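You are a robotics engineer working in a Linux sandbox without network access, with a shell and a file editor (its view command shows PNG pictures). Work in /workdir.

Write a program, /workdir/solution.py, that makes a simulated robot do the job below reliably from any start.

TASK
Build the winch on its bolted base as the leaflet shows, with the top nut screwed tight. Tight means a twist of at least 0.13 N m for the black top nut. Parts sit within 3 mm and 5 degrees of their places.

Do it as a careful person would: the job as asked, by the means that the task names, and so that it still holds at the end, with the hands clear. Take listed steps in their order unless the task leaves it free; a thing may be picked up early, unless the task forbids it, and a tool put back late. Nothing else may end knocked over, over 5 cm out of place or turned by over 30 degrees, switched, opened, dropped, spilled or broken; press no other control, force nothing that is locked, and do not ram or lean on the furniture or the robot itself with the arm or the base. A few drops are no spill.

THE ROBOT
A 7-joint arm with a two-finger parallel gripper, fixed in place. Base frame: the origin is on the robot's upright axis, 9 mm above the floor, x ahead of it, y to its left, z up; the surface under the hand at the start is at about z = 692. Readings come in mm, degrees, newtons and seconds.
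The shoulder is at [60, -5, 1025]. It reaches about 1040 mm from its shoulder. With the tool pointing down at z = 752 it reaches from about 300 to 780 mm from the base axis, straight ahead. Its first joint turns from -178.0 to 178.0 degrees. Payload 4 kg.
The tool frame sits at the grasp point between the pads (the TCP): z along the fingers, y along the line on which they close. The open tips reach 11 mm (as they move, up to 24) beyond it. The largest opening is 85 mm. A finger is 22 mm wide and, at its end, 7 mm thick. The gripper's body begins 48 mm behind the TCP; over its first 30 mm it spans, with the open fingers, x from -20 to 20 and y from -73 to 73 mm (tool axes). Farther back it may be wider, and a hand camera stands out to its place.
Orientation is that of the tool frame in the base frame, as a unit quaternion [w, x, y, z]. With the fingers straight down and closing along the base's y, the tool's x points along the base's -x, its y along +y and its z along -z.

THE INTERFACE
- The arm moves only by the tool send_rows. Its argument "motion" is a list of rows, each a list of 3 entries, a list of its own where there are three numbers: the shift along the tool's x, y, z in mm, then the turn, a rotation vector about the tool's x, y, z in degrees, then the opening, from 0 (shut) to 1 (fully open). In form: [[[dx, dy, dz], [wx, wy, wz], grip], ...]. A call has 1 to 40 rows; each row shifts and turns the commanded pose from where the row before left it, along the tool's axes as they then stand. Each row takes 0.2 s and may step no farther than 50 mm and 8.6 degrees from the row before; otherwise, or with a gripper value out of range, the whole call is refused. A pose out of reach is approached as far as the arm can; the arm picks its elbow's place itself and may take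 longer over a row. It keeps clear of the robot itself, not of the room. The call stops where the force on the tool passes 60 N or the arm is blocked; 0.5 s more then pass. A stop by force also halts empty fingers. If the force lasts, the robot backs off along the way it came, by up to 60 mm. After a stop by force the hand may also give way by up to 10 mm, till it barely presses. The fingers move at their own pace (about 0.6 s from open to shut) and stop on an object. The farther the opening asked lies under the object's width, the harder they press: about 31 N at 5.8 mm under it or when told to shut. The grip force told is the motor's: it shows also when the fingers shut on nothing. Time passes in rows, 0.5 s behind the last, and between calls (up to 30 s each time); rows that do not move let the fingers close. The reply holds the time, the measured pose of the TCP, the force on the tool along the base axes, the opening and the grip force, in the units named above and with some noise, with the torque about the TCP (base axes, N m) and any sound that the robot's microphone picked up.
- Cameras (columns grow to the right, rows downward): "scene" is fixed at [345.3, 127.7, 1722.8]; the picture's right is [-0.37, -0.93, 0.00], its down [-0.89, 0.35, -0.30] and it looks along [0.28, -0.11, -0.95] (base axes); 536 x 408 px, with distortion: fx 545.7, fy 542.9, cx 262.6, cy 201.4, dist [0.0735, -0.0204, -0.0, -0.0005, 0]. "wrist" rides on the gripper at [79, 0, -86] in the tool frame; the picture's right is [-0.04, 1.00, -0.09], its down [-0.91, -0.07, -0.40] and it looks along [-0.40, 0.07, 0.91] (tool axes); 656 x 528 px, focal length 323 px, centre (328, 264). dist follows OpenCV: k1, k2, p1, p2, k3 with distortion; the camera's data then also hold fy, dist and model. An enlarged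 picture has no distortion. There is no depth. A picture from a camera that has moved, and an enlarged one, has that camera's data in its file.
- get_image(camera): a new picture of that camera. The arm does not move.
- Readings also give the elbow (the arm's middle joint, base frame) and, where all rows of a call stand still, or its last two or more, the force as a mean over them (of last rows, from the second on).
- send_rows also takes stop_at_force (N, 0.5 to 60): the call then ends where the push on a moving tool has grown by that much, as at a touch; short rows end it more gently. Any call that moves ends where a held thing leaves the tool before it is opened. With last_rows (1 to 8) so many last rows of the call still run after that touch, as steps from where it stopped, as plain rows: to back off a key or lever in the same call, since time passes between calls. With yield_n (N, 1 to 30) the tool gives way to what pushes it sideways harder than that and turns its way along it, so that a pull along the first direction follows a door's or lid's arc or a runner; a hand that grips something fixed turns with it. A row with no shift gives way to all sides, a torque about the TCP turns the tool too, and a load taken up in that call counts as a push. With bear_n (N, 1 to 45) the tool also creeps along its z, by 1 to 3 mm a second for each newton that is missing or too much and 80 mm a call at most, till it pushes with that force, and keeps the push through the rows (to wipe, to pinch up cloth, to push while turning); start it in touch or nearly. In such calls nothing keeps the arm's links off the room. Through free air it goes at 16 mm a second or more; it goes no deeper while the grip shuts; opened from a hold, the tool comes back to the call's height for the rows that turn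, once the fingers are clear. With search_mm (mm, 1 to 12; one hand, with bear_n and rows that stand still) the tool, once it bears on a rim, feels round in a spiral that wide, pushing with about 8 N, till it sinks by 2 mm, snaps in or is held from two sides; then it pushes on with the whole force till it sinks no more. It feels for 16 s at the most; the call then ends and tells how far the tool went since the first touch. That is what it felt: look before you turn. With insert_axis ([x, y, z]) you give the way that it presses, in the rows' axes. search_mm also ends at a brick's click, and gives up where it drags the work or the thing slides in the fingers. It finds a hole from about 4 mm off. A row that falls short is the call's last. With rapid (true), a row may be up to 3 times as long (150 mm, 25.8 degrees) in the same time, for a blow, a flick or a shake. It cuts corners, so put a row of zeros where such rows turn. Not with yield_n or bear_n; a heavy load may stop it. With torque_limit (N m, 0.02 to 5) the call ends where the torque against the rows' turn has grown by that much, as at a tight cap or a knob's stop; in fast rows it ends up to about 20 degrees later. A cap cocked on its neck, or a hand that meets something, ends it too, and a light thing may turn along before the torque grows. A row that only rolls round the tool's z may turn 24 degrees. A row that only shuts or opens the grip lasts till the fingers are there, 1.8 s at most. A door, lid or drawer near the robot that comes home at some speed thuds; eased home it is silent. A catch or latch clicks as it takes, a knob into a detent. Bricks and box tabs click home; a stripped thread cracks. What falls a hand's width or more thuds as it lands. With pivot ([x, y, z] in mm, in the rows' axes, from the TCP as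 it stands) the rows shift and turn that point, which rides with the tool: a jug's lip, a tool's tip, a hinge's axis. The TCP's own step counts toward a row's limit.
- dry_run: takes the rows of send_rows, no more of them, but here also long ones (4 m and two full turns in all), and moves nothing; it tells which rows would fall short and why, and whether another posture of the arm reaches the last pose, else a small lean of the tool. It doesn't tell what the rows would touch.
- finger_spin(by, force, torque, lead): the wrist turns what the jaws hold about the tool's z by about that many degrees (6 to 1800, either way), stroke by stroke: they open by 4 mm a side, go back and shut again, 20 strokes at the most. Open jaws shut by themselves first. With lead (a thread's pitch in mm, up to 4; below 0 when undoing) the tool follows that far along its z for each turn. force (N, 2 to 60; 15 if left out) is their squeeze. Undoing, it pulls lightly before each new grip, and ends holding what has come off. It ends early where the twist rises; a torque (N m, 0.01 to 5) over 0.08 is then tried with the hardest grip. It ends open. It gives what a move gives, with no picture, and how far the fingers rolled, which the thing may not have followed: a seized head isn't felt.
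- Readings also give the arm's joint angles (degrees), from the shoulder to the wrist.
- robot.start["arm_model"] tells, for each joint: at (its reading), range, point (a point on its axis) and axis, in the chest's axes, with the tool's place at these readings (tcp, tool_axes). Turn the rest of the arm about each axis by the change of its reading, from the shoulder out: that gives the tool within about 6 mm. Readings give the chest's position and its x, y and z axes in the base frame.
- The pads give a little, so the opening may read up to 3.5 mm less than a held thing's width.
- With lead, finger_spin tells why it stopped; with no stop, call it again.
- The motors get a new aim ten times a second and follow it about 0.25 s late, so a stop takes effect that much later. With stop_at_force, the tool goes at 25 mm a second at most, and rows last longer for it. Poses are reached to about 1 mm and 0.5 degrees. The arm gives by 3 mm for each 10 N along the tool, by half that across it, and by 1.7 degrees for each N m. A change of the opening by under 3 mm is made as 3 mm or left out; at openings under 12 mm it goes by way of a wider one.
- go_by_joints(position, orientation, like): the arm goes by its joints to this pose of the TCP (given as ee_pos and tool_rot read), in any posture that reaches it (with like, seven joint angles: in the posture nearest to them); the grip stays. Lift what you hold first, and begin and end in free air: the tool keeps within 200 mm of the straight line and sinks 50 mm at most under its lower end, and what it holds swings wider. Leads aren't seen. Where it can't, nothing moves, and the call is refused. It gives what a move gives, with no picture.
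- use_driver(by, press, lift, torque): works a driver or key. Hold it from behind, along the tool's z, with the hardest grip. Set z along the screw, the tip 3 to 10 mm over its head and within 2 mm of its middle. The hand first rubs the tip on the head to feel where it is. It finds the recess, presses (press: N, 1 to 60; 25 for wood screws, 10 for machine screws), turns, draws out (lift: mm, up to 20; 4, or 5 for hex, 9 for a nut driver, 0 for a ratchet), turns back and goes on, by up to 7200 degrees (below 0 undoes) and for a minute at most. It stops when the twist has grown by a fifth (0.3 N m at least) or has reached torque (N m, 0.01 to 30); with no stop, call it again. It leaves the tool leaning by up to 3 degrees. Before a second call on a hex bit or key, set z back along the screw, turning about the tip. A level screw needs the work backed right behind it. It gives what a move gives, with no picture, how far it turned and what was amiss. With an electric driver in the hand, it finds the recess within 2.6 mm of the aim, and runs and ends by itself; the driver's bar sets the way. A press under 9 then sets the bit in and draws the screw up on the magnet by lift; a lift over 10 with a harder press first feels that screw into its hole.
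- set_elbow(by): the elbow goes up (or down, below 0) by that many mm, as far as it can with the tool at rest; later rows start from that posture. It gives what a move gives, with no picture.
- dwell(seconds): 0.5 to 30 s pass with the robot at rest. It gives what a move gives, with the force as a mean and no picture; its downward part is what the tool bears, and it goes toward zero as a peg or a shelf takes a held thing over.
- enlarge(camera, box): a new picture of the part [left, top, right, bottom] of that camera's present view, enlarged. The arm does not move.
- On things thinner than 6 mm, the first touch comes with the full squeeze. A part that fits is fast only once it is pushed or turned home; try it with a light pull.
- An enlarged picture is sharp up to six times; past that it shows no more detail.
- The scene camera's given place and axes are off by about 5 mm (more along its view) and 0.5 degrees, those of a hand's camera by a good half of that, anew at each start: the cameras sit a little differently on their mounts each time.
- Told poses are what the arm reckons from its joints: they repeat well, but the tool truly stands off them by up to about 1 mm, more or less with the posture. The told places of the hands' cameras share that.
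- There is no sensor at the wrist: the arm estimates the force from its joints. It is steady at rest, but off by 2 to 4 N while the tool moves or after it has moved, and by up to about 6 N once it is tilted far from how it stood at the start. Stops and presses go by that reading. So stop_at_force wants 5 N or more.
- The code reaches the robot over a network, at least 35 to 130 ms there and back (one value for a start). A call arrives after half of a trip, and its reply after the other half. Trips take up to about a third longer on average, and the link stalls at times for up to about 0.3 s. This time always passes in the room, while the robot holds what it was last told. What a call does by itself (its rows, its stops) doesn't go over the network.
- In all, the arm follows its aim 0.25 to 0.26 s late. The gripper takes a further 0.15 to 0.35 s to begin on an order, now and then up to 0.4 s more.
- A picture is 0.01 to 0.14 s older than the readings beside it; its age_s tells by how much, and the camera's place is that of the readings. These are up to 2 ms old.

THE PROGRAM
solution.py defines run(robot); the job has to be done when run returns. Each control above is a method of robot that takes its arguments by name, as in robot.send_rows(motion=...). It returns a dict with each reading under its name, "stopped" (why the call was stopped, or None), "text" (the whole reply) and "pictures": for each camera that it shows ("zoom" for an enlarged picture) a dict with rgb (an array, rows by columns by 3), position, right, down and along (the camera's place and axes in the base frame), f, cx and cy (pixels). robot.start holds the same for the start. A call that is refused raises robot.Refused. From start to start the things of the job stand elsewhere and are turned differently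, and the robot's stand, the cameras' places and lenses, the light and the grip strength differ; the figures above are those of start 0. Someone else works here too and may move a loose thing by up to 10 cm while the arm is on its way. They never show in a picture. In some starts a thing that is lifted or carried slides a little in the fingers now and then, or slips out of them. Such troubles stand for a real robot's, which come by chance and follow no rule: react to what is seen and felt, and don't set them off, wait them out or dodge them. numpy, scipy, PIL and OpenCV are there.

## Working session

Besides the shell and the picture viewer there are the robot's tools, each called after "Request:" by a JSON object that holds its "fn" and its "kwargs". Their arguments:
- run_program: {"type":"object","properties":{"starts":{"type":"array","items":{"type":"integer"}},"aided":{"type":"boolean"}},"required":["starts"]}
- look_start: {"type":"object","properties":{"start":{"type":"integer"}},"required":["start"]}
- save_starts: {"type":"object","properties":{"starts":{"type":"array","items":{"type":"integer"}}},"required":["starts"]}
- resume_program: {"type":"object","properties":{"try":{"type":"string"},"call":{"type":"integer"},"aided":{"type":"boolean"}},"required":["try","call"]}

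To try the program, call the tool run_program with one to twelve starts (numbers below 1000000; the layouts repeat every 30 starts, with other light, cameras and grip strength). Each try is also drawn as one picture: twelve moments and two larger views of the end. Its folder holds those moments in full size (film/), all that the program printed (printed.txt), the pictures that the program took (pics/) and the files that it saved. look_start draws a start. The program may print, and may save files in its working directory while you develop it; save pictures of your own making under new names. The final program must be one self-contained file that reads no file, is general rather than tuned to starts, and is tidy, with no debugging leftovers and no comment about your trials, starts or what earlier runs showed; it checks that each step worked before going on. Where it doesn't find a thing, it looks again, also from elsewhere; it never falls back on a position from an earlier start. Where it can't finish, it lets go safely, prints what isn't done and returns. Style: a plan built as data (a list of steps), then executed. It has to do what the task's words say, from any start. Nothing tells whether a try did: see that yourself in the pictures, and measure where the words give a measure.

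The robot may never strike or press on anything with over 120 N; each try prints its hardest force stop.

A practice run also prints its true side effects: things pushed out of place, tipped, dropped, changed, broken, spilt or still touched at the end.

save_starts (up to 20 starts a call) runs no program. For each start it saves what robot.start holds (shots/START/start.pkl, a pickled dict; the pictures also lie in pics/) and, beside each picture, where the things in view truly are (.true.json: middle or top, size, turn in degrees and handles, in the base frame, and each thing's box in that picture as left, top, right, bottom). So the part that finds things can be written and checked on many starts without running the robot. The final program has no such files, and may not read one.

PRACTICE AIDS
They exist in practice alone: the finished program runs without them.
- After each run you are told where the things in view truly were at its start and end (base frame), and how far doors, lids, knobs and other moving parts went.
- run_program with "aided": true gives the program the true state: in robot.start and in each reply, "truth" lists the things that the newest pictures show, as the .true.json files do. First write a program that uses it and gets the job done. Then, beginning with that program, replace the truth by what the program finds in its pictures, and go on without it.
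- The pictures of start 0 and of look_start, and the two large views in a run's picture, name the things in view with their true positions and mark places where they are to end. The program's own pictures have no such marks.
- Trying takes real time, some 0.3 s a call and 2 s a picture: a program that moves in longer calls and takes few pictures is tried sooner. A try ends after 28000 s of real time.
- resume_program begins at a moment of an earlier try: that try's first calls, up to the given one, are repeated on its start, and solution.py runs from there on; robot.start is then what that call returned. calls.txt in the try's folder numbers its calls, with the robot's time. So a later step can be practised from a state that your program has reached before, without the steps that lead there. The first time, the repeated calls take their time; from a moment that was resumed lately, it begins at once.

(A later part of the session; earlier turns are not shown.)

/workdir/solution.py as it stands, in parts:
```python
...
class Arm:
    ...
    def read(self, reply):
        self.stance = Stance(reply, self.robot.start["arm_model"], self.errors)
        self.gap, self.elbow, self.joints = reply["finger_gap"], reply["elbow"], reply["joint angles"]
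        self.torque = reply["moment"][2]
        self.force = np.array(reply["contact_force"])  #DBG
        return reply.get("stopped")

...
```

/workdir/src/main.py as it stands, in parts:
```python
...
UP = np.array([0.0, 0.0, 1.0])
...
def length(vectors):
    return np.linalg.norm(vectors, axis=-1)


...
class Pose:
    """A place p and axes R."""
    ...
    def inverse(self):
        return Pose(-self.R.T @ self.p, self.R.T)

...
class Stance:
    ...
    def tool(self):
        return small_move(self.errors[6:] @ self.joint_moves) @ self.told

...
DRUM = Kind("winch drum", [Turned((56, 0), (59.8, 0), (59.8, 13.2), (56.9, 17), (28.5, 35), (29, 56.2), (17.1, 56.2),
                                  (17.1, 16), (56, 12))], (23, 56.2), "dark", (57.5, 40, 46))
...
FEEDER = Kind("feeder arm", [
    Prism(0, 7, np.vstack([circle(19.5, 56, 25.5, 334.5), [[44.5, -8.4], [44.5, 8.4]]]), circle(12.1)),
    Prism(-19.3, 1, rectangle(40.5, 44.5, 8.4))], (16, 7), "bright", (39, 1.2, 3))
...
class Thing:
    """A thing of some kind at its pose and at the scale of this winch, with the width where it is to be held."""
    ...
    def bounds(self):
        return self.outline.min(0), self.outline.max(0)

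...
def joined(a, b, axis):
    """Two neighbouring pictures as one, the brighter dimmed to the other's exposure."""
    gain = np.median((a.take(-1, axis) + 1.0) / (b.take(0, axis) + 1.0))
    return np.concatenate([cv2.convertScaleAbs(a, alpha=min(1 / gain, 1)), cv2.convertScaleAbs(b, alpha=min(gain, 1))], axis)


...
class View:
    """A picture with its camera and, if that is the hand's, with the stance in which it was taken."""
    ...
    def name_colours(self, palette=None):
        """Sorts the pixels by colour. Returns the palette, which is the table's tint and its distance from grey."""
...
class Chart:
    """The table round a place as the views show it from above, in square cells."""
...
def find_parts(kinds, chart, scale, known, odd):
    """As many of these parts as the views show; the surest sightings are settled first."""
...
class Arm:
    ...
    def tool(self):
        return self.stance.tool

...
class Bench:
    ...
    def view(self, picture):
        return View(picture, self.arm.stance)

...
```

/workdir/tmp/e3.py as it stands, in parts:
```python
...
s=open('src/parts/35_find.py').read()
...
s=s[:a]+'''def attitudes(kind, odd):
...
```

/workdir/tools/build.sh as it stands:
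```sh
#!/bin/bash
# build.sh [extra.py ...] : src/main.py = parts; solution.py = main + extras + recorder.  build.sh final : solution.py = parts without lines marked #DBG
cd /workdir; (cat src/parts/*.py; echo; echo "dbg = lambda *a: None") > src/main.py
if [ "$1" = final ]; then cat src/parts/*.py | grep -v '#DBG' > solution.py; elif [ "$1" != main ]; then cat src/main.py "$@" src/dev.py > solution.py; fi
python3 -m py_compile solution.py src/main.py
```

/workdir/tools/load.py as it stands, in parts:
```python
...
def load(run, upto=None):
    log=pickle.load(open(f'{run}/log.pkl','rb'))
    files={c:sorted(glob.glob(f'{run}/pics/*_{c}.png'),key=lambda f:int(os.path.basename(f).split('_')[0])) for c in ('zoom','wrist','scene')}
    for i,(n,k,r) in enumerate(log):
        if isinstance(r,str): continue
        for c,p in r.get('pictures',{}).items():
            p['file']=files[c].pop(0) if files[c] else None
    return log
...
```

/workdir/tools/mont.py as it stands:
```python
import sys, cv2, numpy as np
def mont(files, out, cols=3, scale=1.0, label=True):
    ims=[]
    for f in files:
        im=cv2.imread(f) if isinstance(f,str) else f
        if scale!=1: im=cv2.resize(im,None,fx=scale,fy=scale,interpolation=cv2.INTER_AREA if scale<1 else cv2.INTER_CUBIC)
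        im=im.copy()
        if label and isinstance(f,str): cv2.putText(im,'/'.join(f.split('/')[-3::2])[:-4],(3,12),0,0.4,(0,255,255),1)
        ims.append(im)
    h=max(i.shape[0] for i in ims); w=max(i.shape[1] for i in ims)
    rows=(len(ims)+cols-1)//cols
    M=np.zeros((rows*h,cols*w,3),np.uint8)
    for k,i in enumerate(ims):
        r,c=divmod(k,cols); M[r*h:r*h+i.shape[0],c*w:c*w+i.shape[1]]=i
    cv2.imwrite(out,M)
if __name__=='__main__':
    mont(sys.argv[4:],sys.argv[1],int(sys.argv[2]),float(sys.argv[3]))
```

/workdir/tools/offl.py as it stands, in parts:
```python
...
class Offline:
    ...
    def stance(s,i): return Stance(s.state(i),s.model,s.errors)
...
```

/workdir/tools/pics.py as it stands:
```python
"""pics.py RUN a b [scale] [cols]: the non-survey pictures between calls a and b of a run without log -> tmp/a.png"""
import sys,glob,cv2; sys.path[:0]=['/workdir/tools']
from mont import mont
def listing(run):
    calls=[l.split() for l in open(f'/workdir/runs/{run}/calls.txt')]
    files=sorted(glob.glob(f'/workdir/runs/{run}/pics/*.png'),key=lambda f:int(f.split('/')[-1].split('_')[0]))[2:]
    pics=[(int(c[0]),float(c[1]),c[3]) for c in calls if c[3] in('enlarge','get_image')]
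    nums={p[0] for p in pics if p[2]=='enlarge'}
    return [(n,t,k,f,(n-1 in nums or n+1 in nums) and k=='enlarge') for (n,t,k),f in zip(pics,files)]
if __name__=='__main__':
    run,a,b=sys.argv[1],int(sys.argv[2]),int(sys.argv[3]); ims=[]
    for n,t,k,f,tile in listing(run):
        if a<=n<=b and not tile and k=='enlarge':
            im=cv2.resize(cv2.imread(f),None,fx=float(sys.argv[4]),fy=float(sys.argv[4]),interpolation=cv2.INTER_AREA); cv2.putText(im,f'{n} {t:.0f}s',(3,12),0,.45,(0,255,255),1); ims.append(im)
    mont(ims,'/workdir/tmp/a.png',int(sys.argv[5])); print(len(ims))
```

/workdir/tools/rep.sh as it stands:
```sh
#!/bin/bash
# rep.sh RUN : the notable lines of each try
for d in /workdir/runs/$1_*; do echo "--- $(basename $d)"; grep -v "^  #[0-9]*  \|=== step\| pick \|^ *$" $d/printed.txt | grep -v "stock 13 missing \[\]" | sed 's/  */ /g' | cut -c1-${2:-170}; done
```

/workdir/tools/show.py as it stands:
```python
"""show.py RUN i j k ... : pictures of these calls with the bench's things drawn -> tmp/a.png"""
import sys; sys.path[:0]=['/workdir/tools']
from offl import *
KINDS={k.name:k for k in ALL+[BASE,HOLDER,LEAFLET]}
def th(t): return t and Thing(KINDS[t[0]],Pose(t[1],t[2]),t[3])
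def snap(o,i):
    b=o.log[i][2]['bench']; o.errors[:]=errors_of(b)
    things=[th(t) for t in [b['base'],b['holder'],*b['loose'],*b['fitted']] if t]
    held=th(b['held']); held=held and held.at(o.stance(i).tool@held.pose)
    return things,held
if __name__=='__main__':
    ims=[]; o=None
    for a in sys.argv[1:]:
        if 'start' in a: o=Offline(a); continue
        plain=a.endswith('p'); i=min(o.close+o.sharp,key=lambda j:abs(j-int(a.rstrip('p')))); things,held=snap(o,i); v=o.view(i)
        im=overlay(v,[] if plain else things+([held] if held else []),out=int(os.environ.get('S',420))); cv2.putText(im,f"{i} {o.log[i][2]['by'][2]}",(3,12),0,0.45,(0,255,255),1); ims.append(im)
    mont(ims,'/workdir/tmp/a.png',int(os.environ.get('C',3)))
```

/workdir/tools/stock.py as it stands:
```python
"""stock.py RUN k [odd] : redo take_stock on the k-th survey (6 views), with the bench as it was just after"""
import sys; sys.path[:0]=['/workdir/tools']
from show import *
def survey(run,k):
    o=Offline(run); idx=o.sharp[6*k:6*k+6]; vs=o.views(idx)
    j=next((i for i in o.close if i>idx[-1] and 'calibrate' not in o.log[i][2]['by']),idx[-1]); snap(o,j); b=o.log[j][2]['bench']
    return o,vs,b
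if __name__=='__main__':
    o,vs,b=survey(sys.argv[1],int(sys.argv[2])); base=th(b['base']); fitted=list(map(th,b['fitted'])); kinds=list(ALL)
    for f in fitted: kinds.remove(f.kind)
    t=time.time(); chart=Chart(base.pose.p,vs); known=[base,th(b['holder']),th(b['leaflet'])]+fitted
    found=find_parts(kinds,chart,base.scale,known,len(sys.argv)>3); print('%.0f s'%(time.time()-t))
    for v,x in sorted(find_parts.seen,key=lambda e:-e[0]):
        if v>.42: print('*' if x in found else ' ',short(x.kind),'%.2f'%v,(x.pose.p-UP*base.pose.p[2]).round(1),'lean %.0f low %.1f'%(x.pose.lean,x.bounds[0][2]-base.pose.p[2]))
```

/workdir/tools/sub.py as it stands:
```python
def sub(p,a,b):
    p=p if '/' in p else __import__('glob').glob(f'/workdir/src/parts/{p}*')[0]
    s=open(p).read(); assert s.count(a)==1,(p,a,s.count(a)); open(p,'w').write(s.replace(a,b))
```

```bash
cd /workdir; cp -r src/parts tmp/src_040; tools/rep.sh 040 | cut -c1-170 | head -80; grep -a "merits\|legs" runs/040_start[258]3/printed.txt | cut -c10-200; python3 - <<'E'
import sys; sys.path[:0]=['/workdir/tools']
from pics import *
print([(n,k[0]) for n,t,k,f,tile in listing('039_start27') if not tile and 200<n<420])
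E
```

```text
--- 040_start23
 #33 stock 12 missing ['feeder arm']
 #55 base [630.7 -3.2 757.6] [0.946 0.946 1.101] yaw -96.4
 #55 stock 12 missing ['feeder arm']
 #88 stock 12 missing ['feeder arm']
 #223 park feeder arm
 #228 shove feeder arm [-24. 14. 0.] level 1
 #266 stock 8 missing ['feeder arm']
 #297 stock 9 missing []
put on the upper jaw: the silver upper jaw has moved
 #467 stock 4 missing []
 #496 park feeder arm
 #517 parked lean 90 low -0.8
 #551 stock 2 missing ['feeder arm']
 #583 stock 3 missing []
 #588 park feeder arm
 #608 parked lean 0 low 19.1
 0.21 0.28] 7 [454.8, 81.1, 783.5] lean 0.0
 0.35 0.36] 2 [455.8, 79.7, 771.7] lean 0.0
put on the feeder arm: the feeder arm has moved
 0.45 0.41] 12 [458.4, 77.0, 764.6] lean 20.2
The winch is built and its top nut is tight.
real 2028 s, cpu 927 s 
--- 040_start27
 #33 stock 12 missing ['roller bearing']
 #59 base [577.9 156.8 735.2] [0.962 0.962 1.052] yaw -84.3
 0.81 0.81] 13 [489.9, 152.4, 750.0] lean 7.2
The winch is built and its top nut is tight.
real 975 s, cpu 164 s 
--- 040_start53
 #33 stock 12 missing ['feeder arm']
 #56 base [630.8 -5.6 758.3] [0.948 0.948 1.104] yaw -96.4
 #56 stock 12 missing ['feeder arm']
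 #89 stock 12 missing ['feeder arm']
 #371 park feeder arm
 #393 parked lean 1 low 17.8
 0.23 0.19] 4 [458.5, 88.6, 782.4] lean 0.0
 0.37 0.43] 2 [461.1, 86.3, 770.7] lean 0.0
put on the feeder arm: the feeder arm has moved
 0.67 0.79] 12 [463.1, 82.2, 764.7] lean 19.0
The winch is built and its top nut is tight.
real 1522 s, cpu 476 s 
--- 040_start57
 #59 base [577.9 156.4 734.5] [0.962 0.962 1.052] yaw -84.4
 #64 park feeder arm
 0.85 0.88] 10 [499.2, 158.1, 749.2] lean 7.0
 #84 parked lean 18 low 0.0
The winch is built and its top nut is tight.
real 991 s, cpu 175 s 
--- 040_start83
 #33 stock 12 missing ['feeder arm']
 #55 base [631.1 -3.3 758.4] [0.945 0.945 1.101] yaw -96.3
 #55 stock 12 missing ['feeder arm']
 #88 stock 12 missing ['feeder arm']
 #372 park feeder arm
 #394 parked lean 90 low -2.2
 #427 stock 2 missing ['feeder arm']
 #458 stock 3 missing []
 #463 park feeder arm
 #484 parked lean 89 low -1.0
 #517 stock 2 missing ['feeder arm']
 #548 stock 3 missing []
 #553 park feeder arm
 #574 parked lean 1 low 24.8
 0.06 0.13] 7 [582.6, 187.8, 814.2] lean 0.0
 0.17 0.2 ] 7 [575.7, 188.8, 805.1] lean 0.0
 #612 stock 3 missing []
The winch is built and its top nut is tight.
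real 2242 s, cpu 1111 s 
start23/printed.txt:  #33   merits [(' spindle', 0.47, 0)] false [('ass gear', 0.36), ('ass gear', 0.35)]
start23/printed.txt:  #55   merits [(' spindle', 0.47, 0)] false []
start23/printed.txt:  #88   merits [] false []
start23/printed.txt:  #119   merits [('eder arm', 0.5, 89)] false [('eder arm', 0.39)]
start23/printed.txt:  #228   legs [-106, 66]
start23/printed.txt:  #266   merits [] false []
start23/printed.txt:  #297   merits [('eder arm', 0.59, 90)] false [('eder arm', 0.34)]
start23/printed.txt:  #467   merits [] false []
start23/printed.txt:  #496   legs [66, -95]
start23/printed.txt:  #501   legs [72, -99]
start23/printed.txt:  #551   merits [] false []
start23/printed.txt:  #583   merits [('eder arm', 0.57, 90)] false []
start23/printed.txt:  #588   legs [84, -106]
start23/printed.txt:  #593   legs [85, -104]
start23/printed.txt:  #613   legs [0, -34]
start23/printed.txt:  #613   legs [-15, -37]
start23/printed.txt:  #626   legs [43, -78]
start23/printed.txt:  #647   legs [71, -42]
start53/printed.txt:  #33   merits [('ass gear', 0.62, 1), ('ass gear', 0.6, 2), (' bearing', 0.6, 2), (' bearing', 0.59, 2), ('ower jaw', 0.6, 1), ('pper jaw', 0.61, 1), (' spindle', 0.48, 0
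start53/printed.txt:  #56   merits [('ass gear', 0.59, 1), ('ass gear', 0.6, 2), (' bearing', 0.57, 2), (' bearing', 0.59, 2), ('ower jaw', 0.62, 1), ('pper jaw', 0.61, 1), (' spindle', 0.42,
start53/printed.txt:  #89   merits [] false []
start53/printed.txt:  #120   merits [('eder arm', 0.53, 90)] false [('eder arm', 0.34)]
start53/printed.txt:  #371   legs [62, -97]
start53/printed.txt:  #376   legs [76, -95]
start53/printed.txt:  #398   legs [-11, -39]
start53/printed.txt:  #398   legs [13, -62]
start53/printed.txt:  #410   legs [20, -63]
start53/printed.txt:  #430   legs [54, -29]
start83/printed.txt:  #33   merits [] false []
start83/printed.txt:  #55   merits [] false []
start83/printed.txt:  #88   merits [] false []
start83/printed.txt:  #119   merits [('eder arm', 0.59, 90)] false []
start83/printed.txt:  #372   legs [62, -107]
start83/printed.txt:  #377   legs [54, -105]
start83/printed.txt:  #427   merits [] false []
start83/printed.txt:  #458   merits [('eder arm', 0.56, 90)] false []
start83/printed.txt:  #463   legs [88, -110]
start83/printed.txt:  #468   legs [84, -108]
start83/printed.txt:  #517   merits [] false []
start83/printed.txt:  #548   merits [('eder arm', 0.58, 90)] false []
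start83/printed.txt:  #553   legs [80, -89]
start83/printed.txt:  #558   legs [76, -106]
start83/printed.txt:  #579   legs [-66, -126]
start83/printed.txt:  #579   legs [-7, -124]
start83/printed.txt:  #612   merits [] false []
start83/printed.txt:  #617   legs [34, -90]
start83/printed.txt:  #637   legs [68, -26]
[(207, 'e'), (209, 'e'), (211, 'e'), (213, 'e'), (214, 'g'), (219, 'e'), (223, 'e'), (225, 'e'), (226, 'g'), (294, 'e'), (296, 'e'), (361, 'e'), (363, 'e'), (364, 'g'), (369, 'e'), (374, 'e'), (381, 'e'), (383, 'e'), (385, 'e'), (387, 'e'), (388, 'g'), (393, 'e'), (398, 'e'), (405, 'e'), (407, 'e'), (409, 'e'), (411, 'e'), (412, 'g'), (417, 'e')]
```

```bash
cd /workdir && python3 - <<'E'
import sys; sys.path[:0]=['/workdir/tools']
from pics import *
import numpy as np
L=listing('039_start27'); ims=[]
tiles=[x for x in L if x[4] and 226<x[0]<293]
for k in range(0,len(tiles),4):
    a,b,c,d=(cv2.imread(x[3]) for x in tiles[k:k+4]); im=cv2.resize(np.vstack([np.hstack([a,b]),np.hstack([c,d])]),(300,242),interpolation=cv2.INTER_AREA); cv2.putText(im,str(tiles[k][0]),(3,12),0,.45,(0,255,255),1); ims.append(im)
for x in L:
    if x[0] in (226,361,363,364): ims.append(cv2.resize(cv2.imread(x[3]),(300,242),interpolation=cv2.INTER_AREA))
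mont(ims,'tmp/a.png',4)
E
```

```text
(no output)
```

View /workdir/tmp/a.png

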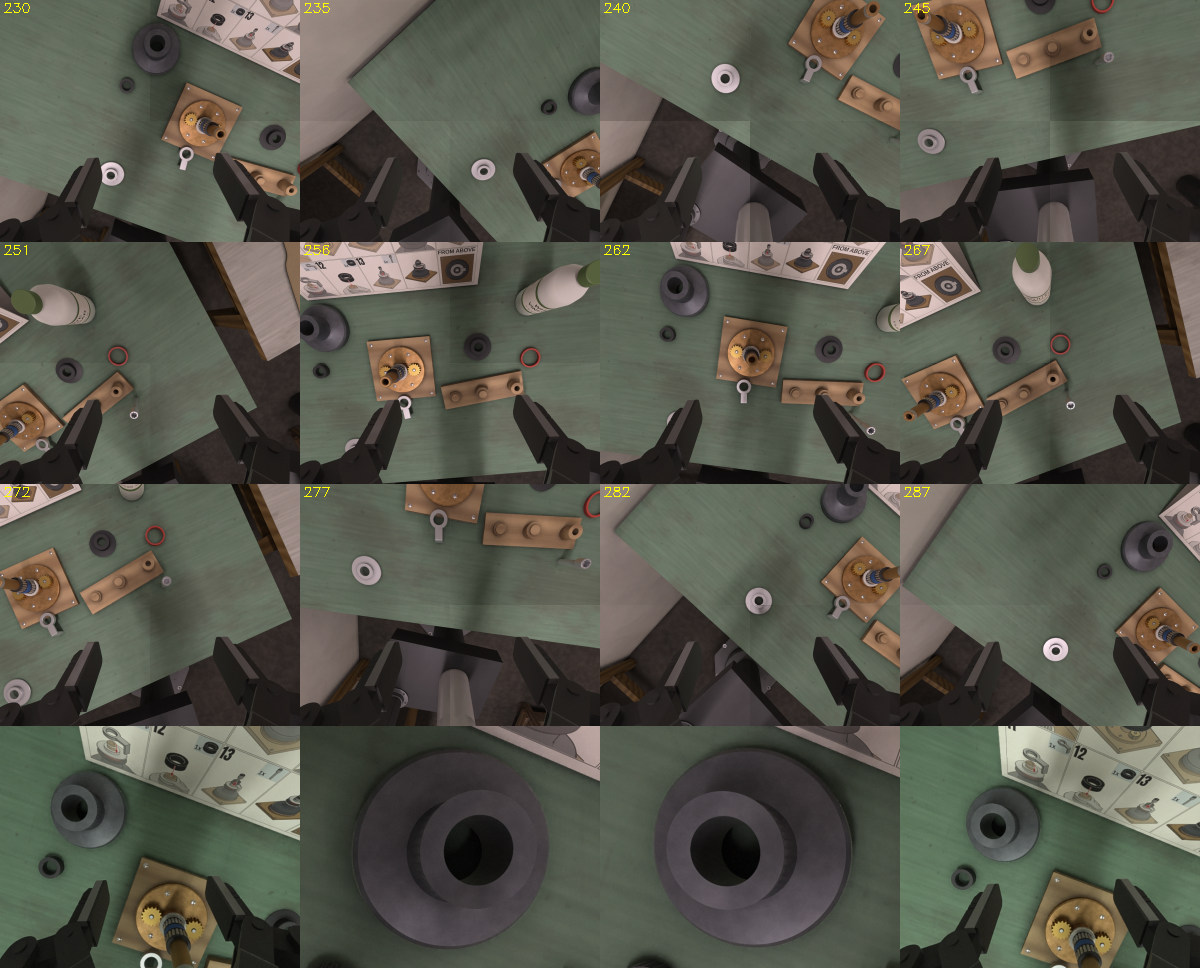

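```bash
cd /workdir && export OMP_NUM_THREADS=1 OPENBLAS_NUM_THREADS=1; cat runs/039_start27/pics/006_zoom.json | head -c 600; echo; cat > tmp/t66.py <<'E'
import sys,json,copy; sys.path[:0]=['/workdir/tools']
from stock import *
from pics import listing
o=Offline('040_start27'); i=next(i for i in o.close if len(o.log[i][2]['bench']['fitted'])==6); snap(o,i); b=o.log[i][2]['bench']; base=th(b['base'])
known=[base,th(b['holder']),th(b['leaflet'])]+list(map(th,b['fitted']))+[x for x in map(th,b['loose']) if x.kind is not DRUM]
v0=o.view(o.sharp[0]); bracket=v0.stance.told.inverse()@v0.told; sts=[o.stance(j) for j in o.sharp]
tiles=[x for x in listing('039_start27') if x[4] and 226<x[0]<360]; vs=[]
for k in range(0,len(tiles),4):
    a,b_,c,d=(cv2.imread(x[3])[...,::-1] for x in tiles[k:k+4]); p=json.load(open(tiles[k][3][:-3]+'json')); p=p.get('camera',p) if isinstance(p.get('camera'),dict) else p
    p['rgb']=joined(joined(a,b_,1),joined(c,d,1),0); tool=View(p).told@bracket.inverse()
    st=copy.copy(min(sts,key=lambda s:length(s.told.p-tool.p))); st.told=tool; v=View(p,st); v.name_colours(o.palette); vs.append(v)
for k in range(0,len(vs),6):
    chart=Chart(base.pose.p,vs[k:k+6]); t=time.time(); found=find_parts([DRUM],chart,base.scale,known,False)
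    print(k,'%.0f s'%(time.time()-t),[('*' if x in found else '','%.2f'%v,x.pose.p.round().tolist(),round(x.pose.lean)) for v,x in find_parts.seen],flush=True)
E
timeout 300 python3 tmp/t66.py; python3 - <<'E'
import sys; sys.path[:0]=['tools']
from sub import sub
sub('35','''    odds = np.array([cv2.filter2D(share, -1, ring / ring.sum()) * chart.open_ground
''','''    reach = Thing(kind, Pose(0 * UP), scale).bounds[1][1]
    ground = ndimage.binary_closing(chart.open_ground, iterations=int(reach / chart.CELL) + 10)
    odds = np.array([cv2.filter2D(share, -1, ring / ring.sum()) * (ground | chart.open_ground)
''')
sub('70','''        if part.pose.lean < 25:
''','''        if part.pose.lean < 25 and part.bounds[0][2] < bench.table + 6:
''')
E
tools/build.sh main; timeout 300 python3 tmp/t66.py
```

```text
{"position": [633.5, 121.5, 1233.2], "right": [0.1683, -0.9856, 0.0116], "down": [-0.9722, -0.1641, 0.1673], "along": [-0.1631, -0.0396, -0.9858], "f": 680.9, "cx": 656.0, "cy": 528.0, "age_s": 0.029}
0 2 s []
6 2 s [('', '0.08', [800.0, -0.0, 748.0], 3), ('', '0.09', [787.0, 24.0, 743.0], 1)]
12 2 s [('', '0.07', [691.0, 276.0, 774.0], 2)]
18 2 s [('*', '0.74', [680.0, 348.0, 736.0], 0), ('', '0.12', [663.0, 356.0, 762.0], 2), ('', '0.09', [800.0, -0.0, 748.0], 3), ('', '0.09', [785.0, 24.0, 742.0], 1)]
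0 2 s []
6 3 s [('*', '0.73', [680.0, 348.0, 736.0], 0), ('', '0.10', [664.0, 356.0, 757.0], 1), ('', '0.11', [798.0, 24.0, 734.0], 1), ('', '0.08', [800.0, -0.0, 748.0], 3)]
12 2 s []
18 3 s [('*', '0.74', [680.0, 348.0, 736.0], 0), ('', '0.12', [663.0, 356.0, 762.0], 2), ('', '0.11', [798.0, 18.0, 734.0], 1), ('', '0.08', [798.0, -2.0, 755.0], 1)]
```

```bash
cd /workdir && export OMP_NUM_THREADS=1 OPENBLAS_NUM_THREADS=1; cat > tmp/t67.py <<'E'
import sys; sys.path[:0]=['/workdir/tools']
from stock import *
for run in sys.argv[1:]:
    o,vs,b=survey(run,0); base=th(b['base']); t=time.time(); chart=Chart(base.pose.p,vs)
    found=find_parts(ALL,chart,base.scale,[base,th(b['holder']),th(b['leaflet'])],False); loose=list(map(th,b['loose']))
    same=lambda a,c:a.kind is c.kind and length(a.pose.p-c.pose.p)<8
    print(run,'%.0f s'%(time.time()-t),len(found),'extra',[(x.kind.name,x.pose.p.round()) for x in found if not any(same(x,y) for y in loose)],'lack',[y.kind.name for y in loose if not any(same(x,y) for x in found)],'feeder',['%.2f'%v for v,x in find_parts.seen if x.kind is FEEDER],flush=True)
E
(timeout 560 python3 tmp/t67.py 036_start61 036_start64 036_start66 036_start68 036_start70 036_start79 037_start67 037_start71 037_start74 > tmp/o1.txt 2>&1 &) ; timeout 560 python3 tmp/t67.py 037_start77 037_start96 037_start98 038_start72 038_start73 038_start75 038_start80 038_start81 040_start27 040_start53 > tmp/o2.txt 2>&1; sleep 5; cat tmp/o1.txt tmp/o2.txt
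```

```text
036_start61 34 s 13 extra [] lack [] feeder ['0.62', '0.26', '0.23', '0.11', '0.07']
036_start64 30 s 13 extra [] lack [] feeder ['0.74', '0.26']
036_start66 30 s 13 extra [] lack [] feeder ['0.46', '0.19', '0.17', '0.15']
036_start68 25 s 11 extra [] lack ['red stripper ring'] feeder ['0.31', '0.14', '0.10']
036_start70 31 s 13 extra [] lack [] feeder ['0.62', '0.22', '0.17', '0.17']
036_start79 28 s 12 extra [] lack ['feeder arm'] feeder ['0.35', '0.35', '0.17']
037_start67 38 s 13 extra [] lack [] feeder ['0.69', '0.31', '0.15', '0.15']
037_start71 30 s 13 extra [] lack [] feeder ['0.66', '0.41', '0.12']
037_start74 21 s 11 extra [] lack ['brass gear', 'blue spacer'] feeder ['0.67', '0.25', '0.19', '0.14']
037_start77 29 s 13 extra [] lack [] feeder ['0.66', '0.39', '0.25', '0.12']
037_start96 23 s 12 extra [] lack ['winch spindle'] feeder ['0.56', '0.14', '0.03', '0.19', '0.18']
037_start98 33 s 13 extra [] lack [] feeder ['0.64', '0.18', '0.13', '0.05', '0.15']
038_start72 33 s 13 extra [] lack [] feeder ['0.74', '0.24', '0.17', '0.11']
038_start73 27 s 13 extra [] lack [] feeder ['0.64', '0.25', '0.24', '0.12', '0.12']
038_start75 34 s 13 extra [] lack [] feeder ['0.69', '0.39', '0.22', '0.23', '0.18']
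038_start80 34 s 13 extra [] lack [] feeder ['0.75', '0.16', '0.14', '0.22']
038_start81 32 s 13 extra [] lack [] feeder ['0.70', '0.37', '0.25', '0.17']
040_start27 29 s 13 extra [] lack [] feeder ['0.74', '0.15', '0.22', '0.16', '0.15']
040_start53 27 s 12 extra [] lack ['feeder arm'] feeder ['0.16', '0.13', '0.06', '0.11']
```

```bash
cd /workdir && tools/build.sh final && awk 'length>125' solution.py | wc -l && grep -c "dbg\|DBG" solution.py; md5sum solution.py; cp -r src/parts tmp/src_041; cat > tools/ends.py <<'E'
import sys,glob,cv2; sys.path[:0]=['/workdir/tools']
from mont import mont
ims=[]
for d in sorted(sum((glob.glob(f'/workdir/runs/{r}*') for r in sys.argv[1:]),[])):
    im=cv2.resize(cv2.imread(d+'/film.png')[600:,50:1215],None,fx=.62,fy=.62,interpolation=cv2.INTER_AREA); cv2.putText(im,d.split('/')[-1],(8,14),0,.5,(0,255,255),1); ims.append(im)
mont(ims,'/workdir/tmp/a.png',2)
E
python3 tools/ends.py 039_start2[4-8] 040_start23
```

```text
0
0
23251356cc2a2a7df942de553753564f  solution.py
```

View /workdir/tmp/a.png

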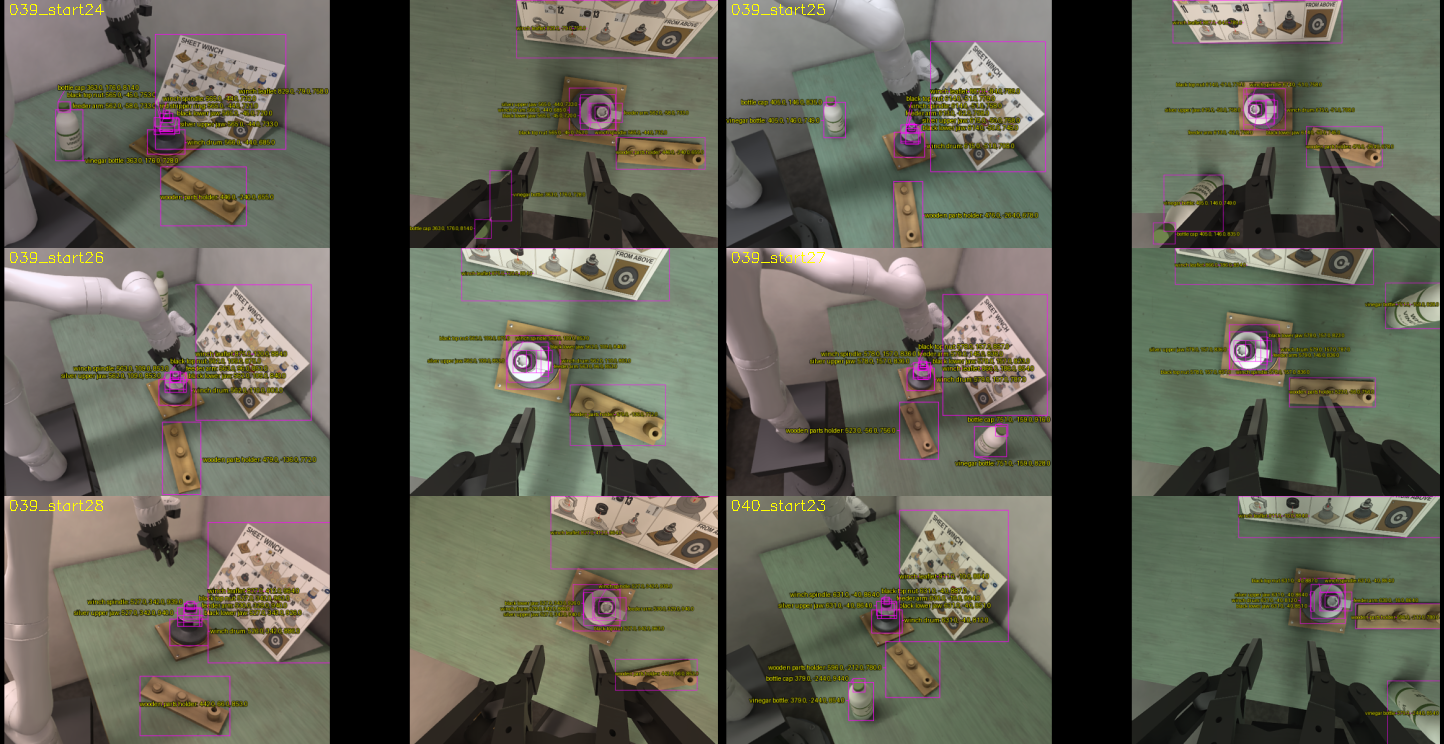

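```bash
cd /workdir && md5sum solution.py && wc solution.py && python3 -c "import ast;ast.parse(open('solution.py').read());print('ok')" && grep -n -i "dbg\|open(\|pickle\|truth" solution.py | head
```

```text
23251356cc2a2a7df942de553753564f  solution.py
 1845 11079 92893 solution.py
ok
1469:    def is_open(push):
```

Request:
{"fn": "run_program", "kwargs": {"starts": [29,54,55,56,58,113]}}

```text
start 29: the program ran to its end; ended at 897 s after 480 calls; force stops 0; side effects: none; picture: runs/041_start29/film.png
truly, at the start (base frame, mm): brass gear middle [725.0, -137.0, 755.0], turned 83.0 degrees; brass gear middle [760.0, 114.0, 755.0], turned -110.0 degrees; white thrust washer middle [550.0, -30.0, 771.0], turned 111.0 degrees; roller bearing middle [449.0, 302.0, 757.0], turned -137.0 degrees; roller bearing middle [624.0, 418.0, 757.0], turned 117.0 degrees; blue spacer middle [354.0, 270.0, 754.0], turned 22.0 degrees; winch drum middle [680.0, 293.0, 779.0], turned 19.0 degrees; black lower jaw middle [634.0, -350.0, 756.0], turned -68.0 degrees; red stripper ring middle [456.0, 151.0, 754.0], turned 130.0 degrees; silver upper jaw middle [685.0, -10.0, 755.0], turned 74.0 degrees; feeder arm middle [838.0, -25.0, 754.0], turned -157.0 degrees; winch spindle middle [754.0, -29.0, 791.0], turned -125.0 degrees; black top nut middle [522.0, 224.0, 756.0], turned 93.0 degrees
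truly, at the end (base frame, mm): winch drum middle [637.0, 109.0, 802.0], turned 4.0 degrees; black lower jaw middle [637.0, 109.0, 839.0], turned -23.0 degrees; silver upper jaw middle [637.0, 109.0, 853.0], turned 90.0 degrees; feeder arm middle [640.0, 97.0, 853.0], turned -75.0 degrees; winch spindle middle [636.0, 109.0, 852.0], turned -110.0 degrees; black top nut middle [636.0, 109.0, 875.0], turned 57.0 degrees; bottle cap middle [420.0, -166.0, 947.0], turned 35.0 degrees; wooden parts holder middle [548.0, -108.0, 770.0], turned -90.0 degrees; winch leaflet middle [937.0, 183.0, 887.0], turned -76.0 degrees; vinegar bottle middle [420.0, -166.0, 851.0], turned 35.0 degrees
put on the upper bearing: the hand didn't arrive: stopped in row 5: the held thing left the tool; the commanded pose is now the measured one
The winch is built and its top nut is tight.

start 54: the program ran to its end; ended at 922 s after 450 calls; force stops 0; side effects: none; picture: runs/041_start54/film.png
truly, at the start (base frame, mm): brass gear middle [630.0, 211.0, 641.0], turned 60.0 degrees; brass gear middle [621.0, 280.0, 641.0], turned 80.0 degrees; white thrust washer middle [453.0, -159.0, 656.0], turned 74.0 degrees; roller bearing middle [422.0, -81.0, 643.0], turned 14.0 degrees; roller bearing middle [383.0, -5.0, 643.0], turned 74.0 degrees; blue spacer middle [512.0, 72.0, 640.0], turned -165.0 degrees; winch drum middle [617.0, 118.0, 664.0], turned -112.0 degrees; black lower jaw middle [639.0, -360.0, 642.0], turned -143.0 degrees; red stripper ring middle [563.0, -244.0, 639.0], turned 162.0 degrees; silver upper jaw middle [540.0, 338.0, 641.0], turned 94.0 degrees; feeder arm middle [370.0, -239.0, 639.0], turned -64.0 degrees; winch spindle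 middle [688.0, -132.0, 674.0], turned 6.0 degrees; black top nut middle [699.0, -52.0, 641.0], turned -33.0 degrees; bottle cap middle [365.0, 176.0, 814.0], turned 3.0 degrees; vinegar bottle middle [365.0, 176.0, 728.0], turned 3.0 degrees
truly, at the end (base frame, mm): winch drum middle [565.0, -45.0, 685.0], turned -127.0 degrees; black lower jaw middle [565.0, -45.0, 720.0], turned -114.0 degrees; silver upper jaw middle [565.0, -45.0, 733.0], turned 63.0 degrees; feeder arm middle [563.0, -58.0, 733.0], turned -98.0 degrees; winch spindle middle [565.0, -45.0, 732.0], turned 21.0 degrees; black top nut middle [565.0, -45.0, 753.0], turned 49.0 degrees; wooden parts holder middle [446.0, -240.0, 655.0], turned -95.0 degrees; bottle cap middle [365.0, 176.0, 814.0], turned 3.0 degrees; winch leaflet middle [829.0, -79.0, 758.0], turned -97.0 degrees; vinegar bottle middle [365.0, 176.0, 728.0], turned 3.0 degrees
The winch is built and its top nut is tight.

start 55: the program ran to its end; ended at 841 s after 433 calls; force stops 0; side effects: none; picture: runs/041_start55/film.png
truly, at the start (base frame, mm): brass gear middle [526.0, 253.0, 663.0], turned 78.0 degrees; brass gear middle [758.0, 203.0, 663.0], turned -104.0 degrees; white thrust washer middle [505.0, -197.0, 679.0], turned 78.0 degrees; roller bearing middle [613.0, 307.0, 665.0], turned 55.0 degrees; roller bearing middle [493.0, -1.0, 665.0], turned -176.0 degrees; blue spacer middle [768.0, -18.0, 662.0], turned 81.0 degrees; winch drum middle [586.0, 113.0, 687.0], turned -59.0 degrees; black lower jaw middle [624.0, -202.0, 664.0], turned -107.0 degrees; red stripper ring middle [612.0, -289.0, 662.0], turned 57.0 degrees; silver upper jaw middle [690.0, 75.0, 663.0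], turned 60.0 degrees; feeder arm middle [589.0, -339.0, 662.0], turned -37.0 degrees; winch spindle middle [726.0, -256.0, 698.0], turned 31.0 degrees; black top nut middle [763.0, 97.0, 664.0], turned 126.0 degrees; bottle cap middle [405.0, 147.0, 835.0], turned 64.0 degrees; vinegar bottle middle [405.0, 147.0, 749.0], turned 64.0 degrees
truly, at the end (base frame, mm): winch drum middle [615.0, -50.0, 708.0], turned -74.0 degrees; black lower jaw middle [615.0, -50.0, 745.0], turned -92.0 degrees; silver upper jaw middle [614.0, -50.0, 758.0], turned 60.0 degrees; feeder arm middle [613.0, -62.0, 758.0], turned -97.0 degrees; winch spindle middle [614.0, -50.0, 758.0], turned 46.0 degrees; black top nut middle [614.0, -51.0, 779.0], turned -143.0 degrees; bottle cap middle [405.0, 147.0, 835.0], turned 64.0 degrees; vinegar bottle middle [405.0, 147.0, 749.0], turned 64.0 degrees; winch leaflet middle [887.0, -84.0, 789.0], turned -97.0 degrees; wooden parts holder middle [476.0, -264.0, 678.0], turned -113.0 degrees
The winch is built and its top nut is tight.

start 56: the program ran to its end; ended at 876 s after 449 calls; force stops 0; side effects: none; picture: runs/041_start56/film.png
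truly, at the start (base frame, mm): brass gear middle [296.0, 342.0, 757.0], turned 55.0 degrees; brass gear middle [279.0, 218.0, 757.0], turned -176.0 degrees; white thrust washer middle [492.0, -52.0, 773.0], turned 78.0 degrees; roller bearing middle [540.0, 374.0, 759.0], turned -152.0 degrees; roller bearing middle [666.0, 251.0, 759.0], turned 150.0 degrees; blue spacer middle [715.0, 179.0, 756.0], turned -62.0 degrees; winch drum middle [682.0, 443.0, 781.0], turned -16.0 degrees; black lower jaw middle [626.0, -44.0, 759.0], turned -112.0 degrees; red stripper ring middle [375.0, 62.0, 756.0], turned 45.0 degrees; silver upper jaw middle [672.0, -195.0, 757.0], turned -135.0 degrees; feeder arm middle [602.0, 190.0, 763.0], turned 132.0 degrees; winch spindle middle [422.0, -76.0, 792.0], turned 28.0 degrees; black top nut middle [495.0, 264.0, 758.0], turned 51.0 degrees
truly, at the end (base frame, mm): winch drum middle [563.0, 110.0, 803.0], turned -31.0 degrees; black lower jaw middle [562.0, 109.0, 840.0], turned -97.0 degrees; silver upper jaw middle [562.0, 109.0, 853.0], turned -106.0 degrees; feeder arm middle [563.0, 95.0, 853.0], turned -87.0 degrees; winch spindle middle [563.0, 110.0, 853.0], turned 58.0 degrees; black top nut middle [562.0, 109.0, 875.0], turned -76.0 degrees; wooden parts holder middle [479.0, -136.0, 772.0], turned -99.0 degrees; winch leaflet middle [875.0, 120.0, 884.0], turned -88.0 degrees
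The winch is built and its top nut is tight.

start 58: the program ran to its end; ended at 885 s after 465 calls; force stops 0; side effects: none; picture: runs/041_start58/film.png
truly, at the start (base frame, mm): brass gear middle [235.0, 513.0, 837.0], turned 48.0 degrees; brass gear middle [294.0, 554.0, 837.0], turned -115.0 degrees; white thrust washer middle [377.0, 124.0, 854.0], turned -51.0 degrees; roller bearing middle [458.0, 472.0, 839.0], turned -60.0 degrees; roller bearing middle [417.0, 613.0, 839.0], turned -179.0 degrees; blue spacer middle [662.0, 408.0, 836.0], turned -155.0 degrees; winch drum middle [567.0, 567.0, 862.0], turned -59.0 degrees; black lower jaw middle [636.0, 35.0, 838.0], turned -39.0 degrees; red stripper ring middle [692.0, 270.0, 835.0], turned -59.0 degrees; silver upper jaw middle [340.0, 438.0, 837.0], turned -86.0 degrees; feeder arm middle [354.0, 332.0, 835.0], turned -104.0 degrees; winch spindle middle [725.0, 182.0, 874.0], turned 171.0 degrees; black top nut middle [565.0, 186.0, 837.0], turned 163.0 degrees
truly, at the end (base frame, mm): winch drum middle [526.0, 342.0, 886.0], turned -74.0 degrees; black lower jaw middle [527.0, 342.0, 926.0], turned -10.0 degrees; silver upper jaw middle [527.0, 342.0, 940.0], turned -98.0 degrees; feeder arm middle [529.0, 328.0, 940.0], turned -78.0 degrees; winch spindle middle [527.0, 342.0, 939.0], turned -174.0 degrees; black top nut middle [527.0, 342.0, 963.0], turned -107.0 degrees; wooden parts holder middle [442.0, 66.0, 853.0], turned -41.0 degrees; winch leaflet middle [827.0, 411.0, 964.0], turned -77.0 degrees
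put on the upper jaw: the silver upper jaw has moved
The winch is built and its top nut is tight.

start 113: the program ran to its end; ended at 4634 s after 3089 calls; force stops 0; side effects: none; picture: runs/041_start113/film.png
truly, at the start (base frame, mm): brass gear middle [578.0, 204.0, 765.0], turned -49.0 degrees; brass gear middle [503.0, -113.0, 765.0], turned 128.0 degrees; white thrust washer middle [593.0, -137.0, 781.0], turned 110.0 degrees; roller bearing middle [754.0, 7.0, 767.0], turned -91.0 degrees; roller bearing middle [625.0, 284.0, 767.0], turned -60.0 degrees; blue spacer middle [405.0, 208.0, 764.0], turned 100.0 degrees; winch drum middle [711.0, 167.0, 789.0], turned -87.0 degrees; black lower jaw middle [696.0, -152.0, 766.0], turned -25.0 degrees; red stripper ring middle [699.0, 311.0, 763.0], turned 143.0 degrees; silver upper jaw middle [726.0, -316.0, 765.0], turned 80.0 degrees; feeder arm middle [557.0, 140.0, 773.0], turned 179.0 degrees; winch spindle middle [471.0, -365.0, 801.0], turned -41.0 degrees; black top nut middle [565.0, 347.0, 765.0], turned 110.0 degrees; bottle cap middle [436.0, 40.0, 944.0], turned -131.0 degrees; vinegar bottle middle [436.0, 40.0, 854.0], turned -131.0 degrees; wooden parts holder middle [596.0, -212.0, 780.0], turned -88.0 degrees
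truly, at the end (base frame, mm): winch drum middle [630.0, -4.0, 812.0], turned -118.0 degrees; black lower jaw middle [631.0, -4.0, 851.0], turned -10.0 degrees; red stripper ring middle [631.0, -4.0, 852.0], turned 113.0 degrees; silver upper jaw middle [631.0, -4.0, 864.0], turned 110.0 degrees; feeder arm middle [585.0, 190.0, 773.0], turned -149.0 degrees; winch spindle middle [471.0, -365.0, 801.0], turned -41.0 degrees; black top nut middle [565.0, 347.0, 765.0], turned 110.0 degrees; bottle cap middle [436.0, 40.0, 944.0], turned -131.0 degrees; vinegar bottle middle [436.0, 40.0, 854.0], turned -131.0 degrees; winch leaflet middle [911.0, -10.0, 884.0], turned -96.0 degrees
put on the feeder arm: there is no way to take the feeder arm
put on the feeder arm: there is no way to take the feeder arm
put on the feeder arm: there is no way to take the feeder arm
put on the feeder arm: there is no way to take the feeder arm
put on the feeder arm: there is no way to take the feeder arm
put on the feeder arm: there is no way to take the feeder arm
Not done: put on the feeder arm; start the top nut; screw the top nut tight; put in the spindle; take the hand clear
```

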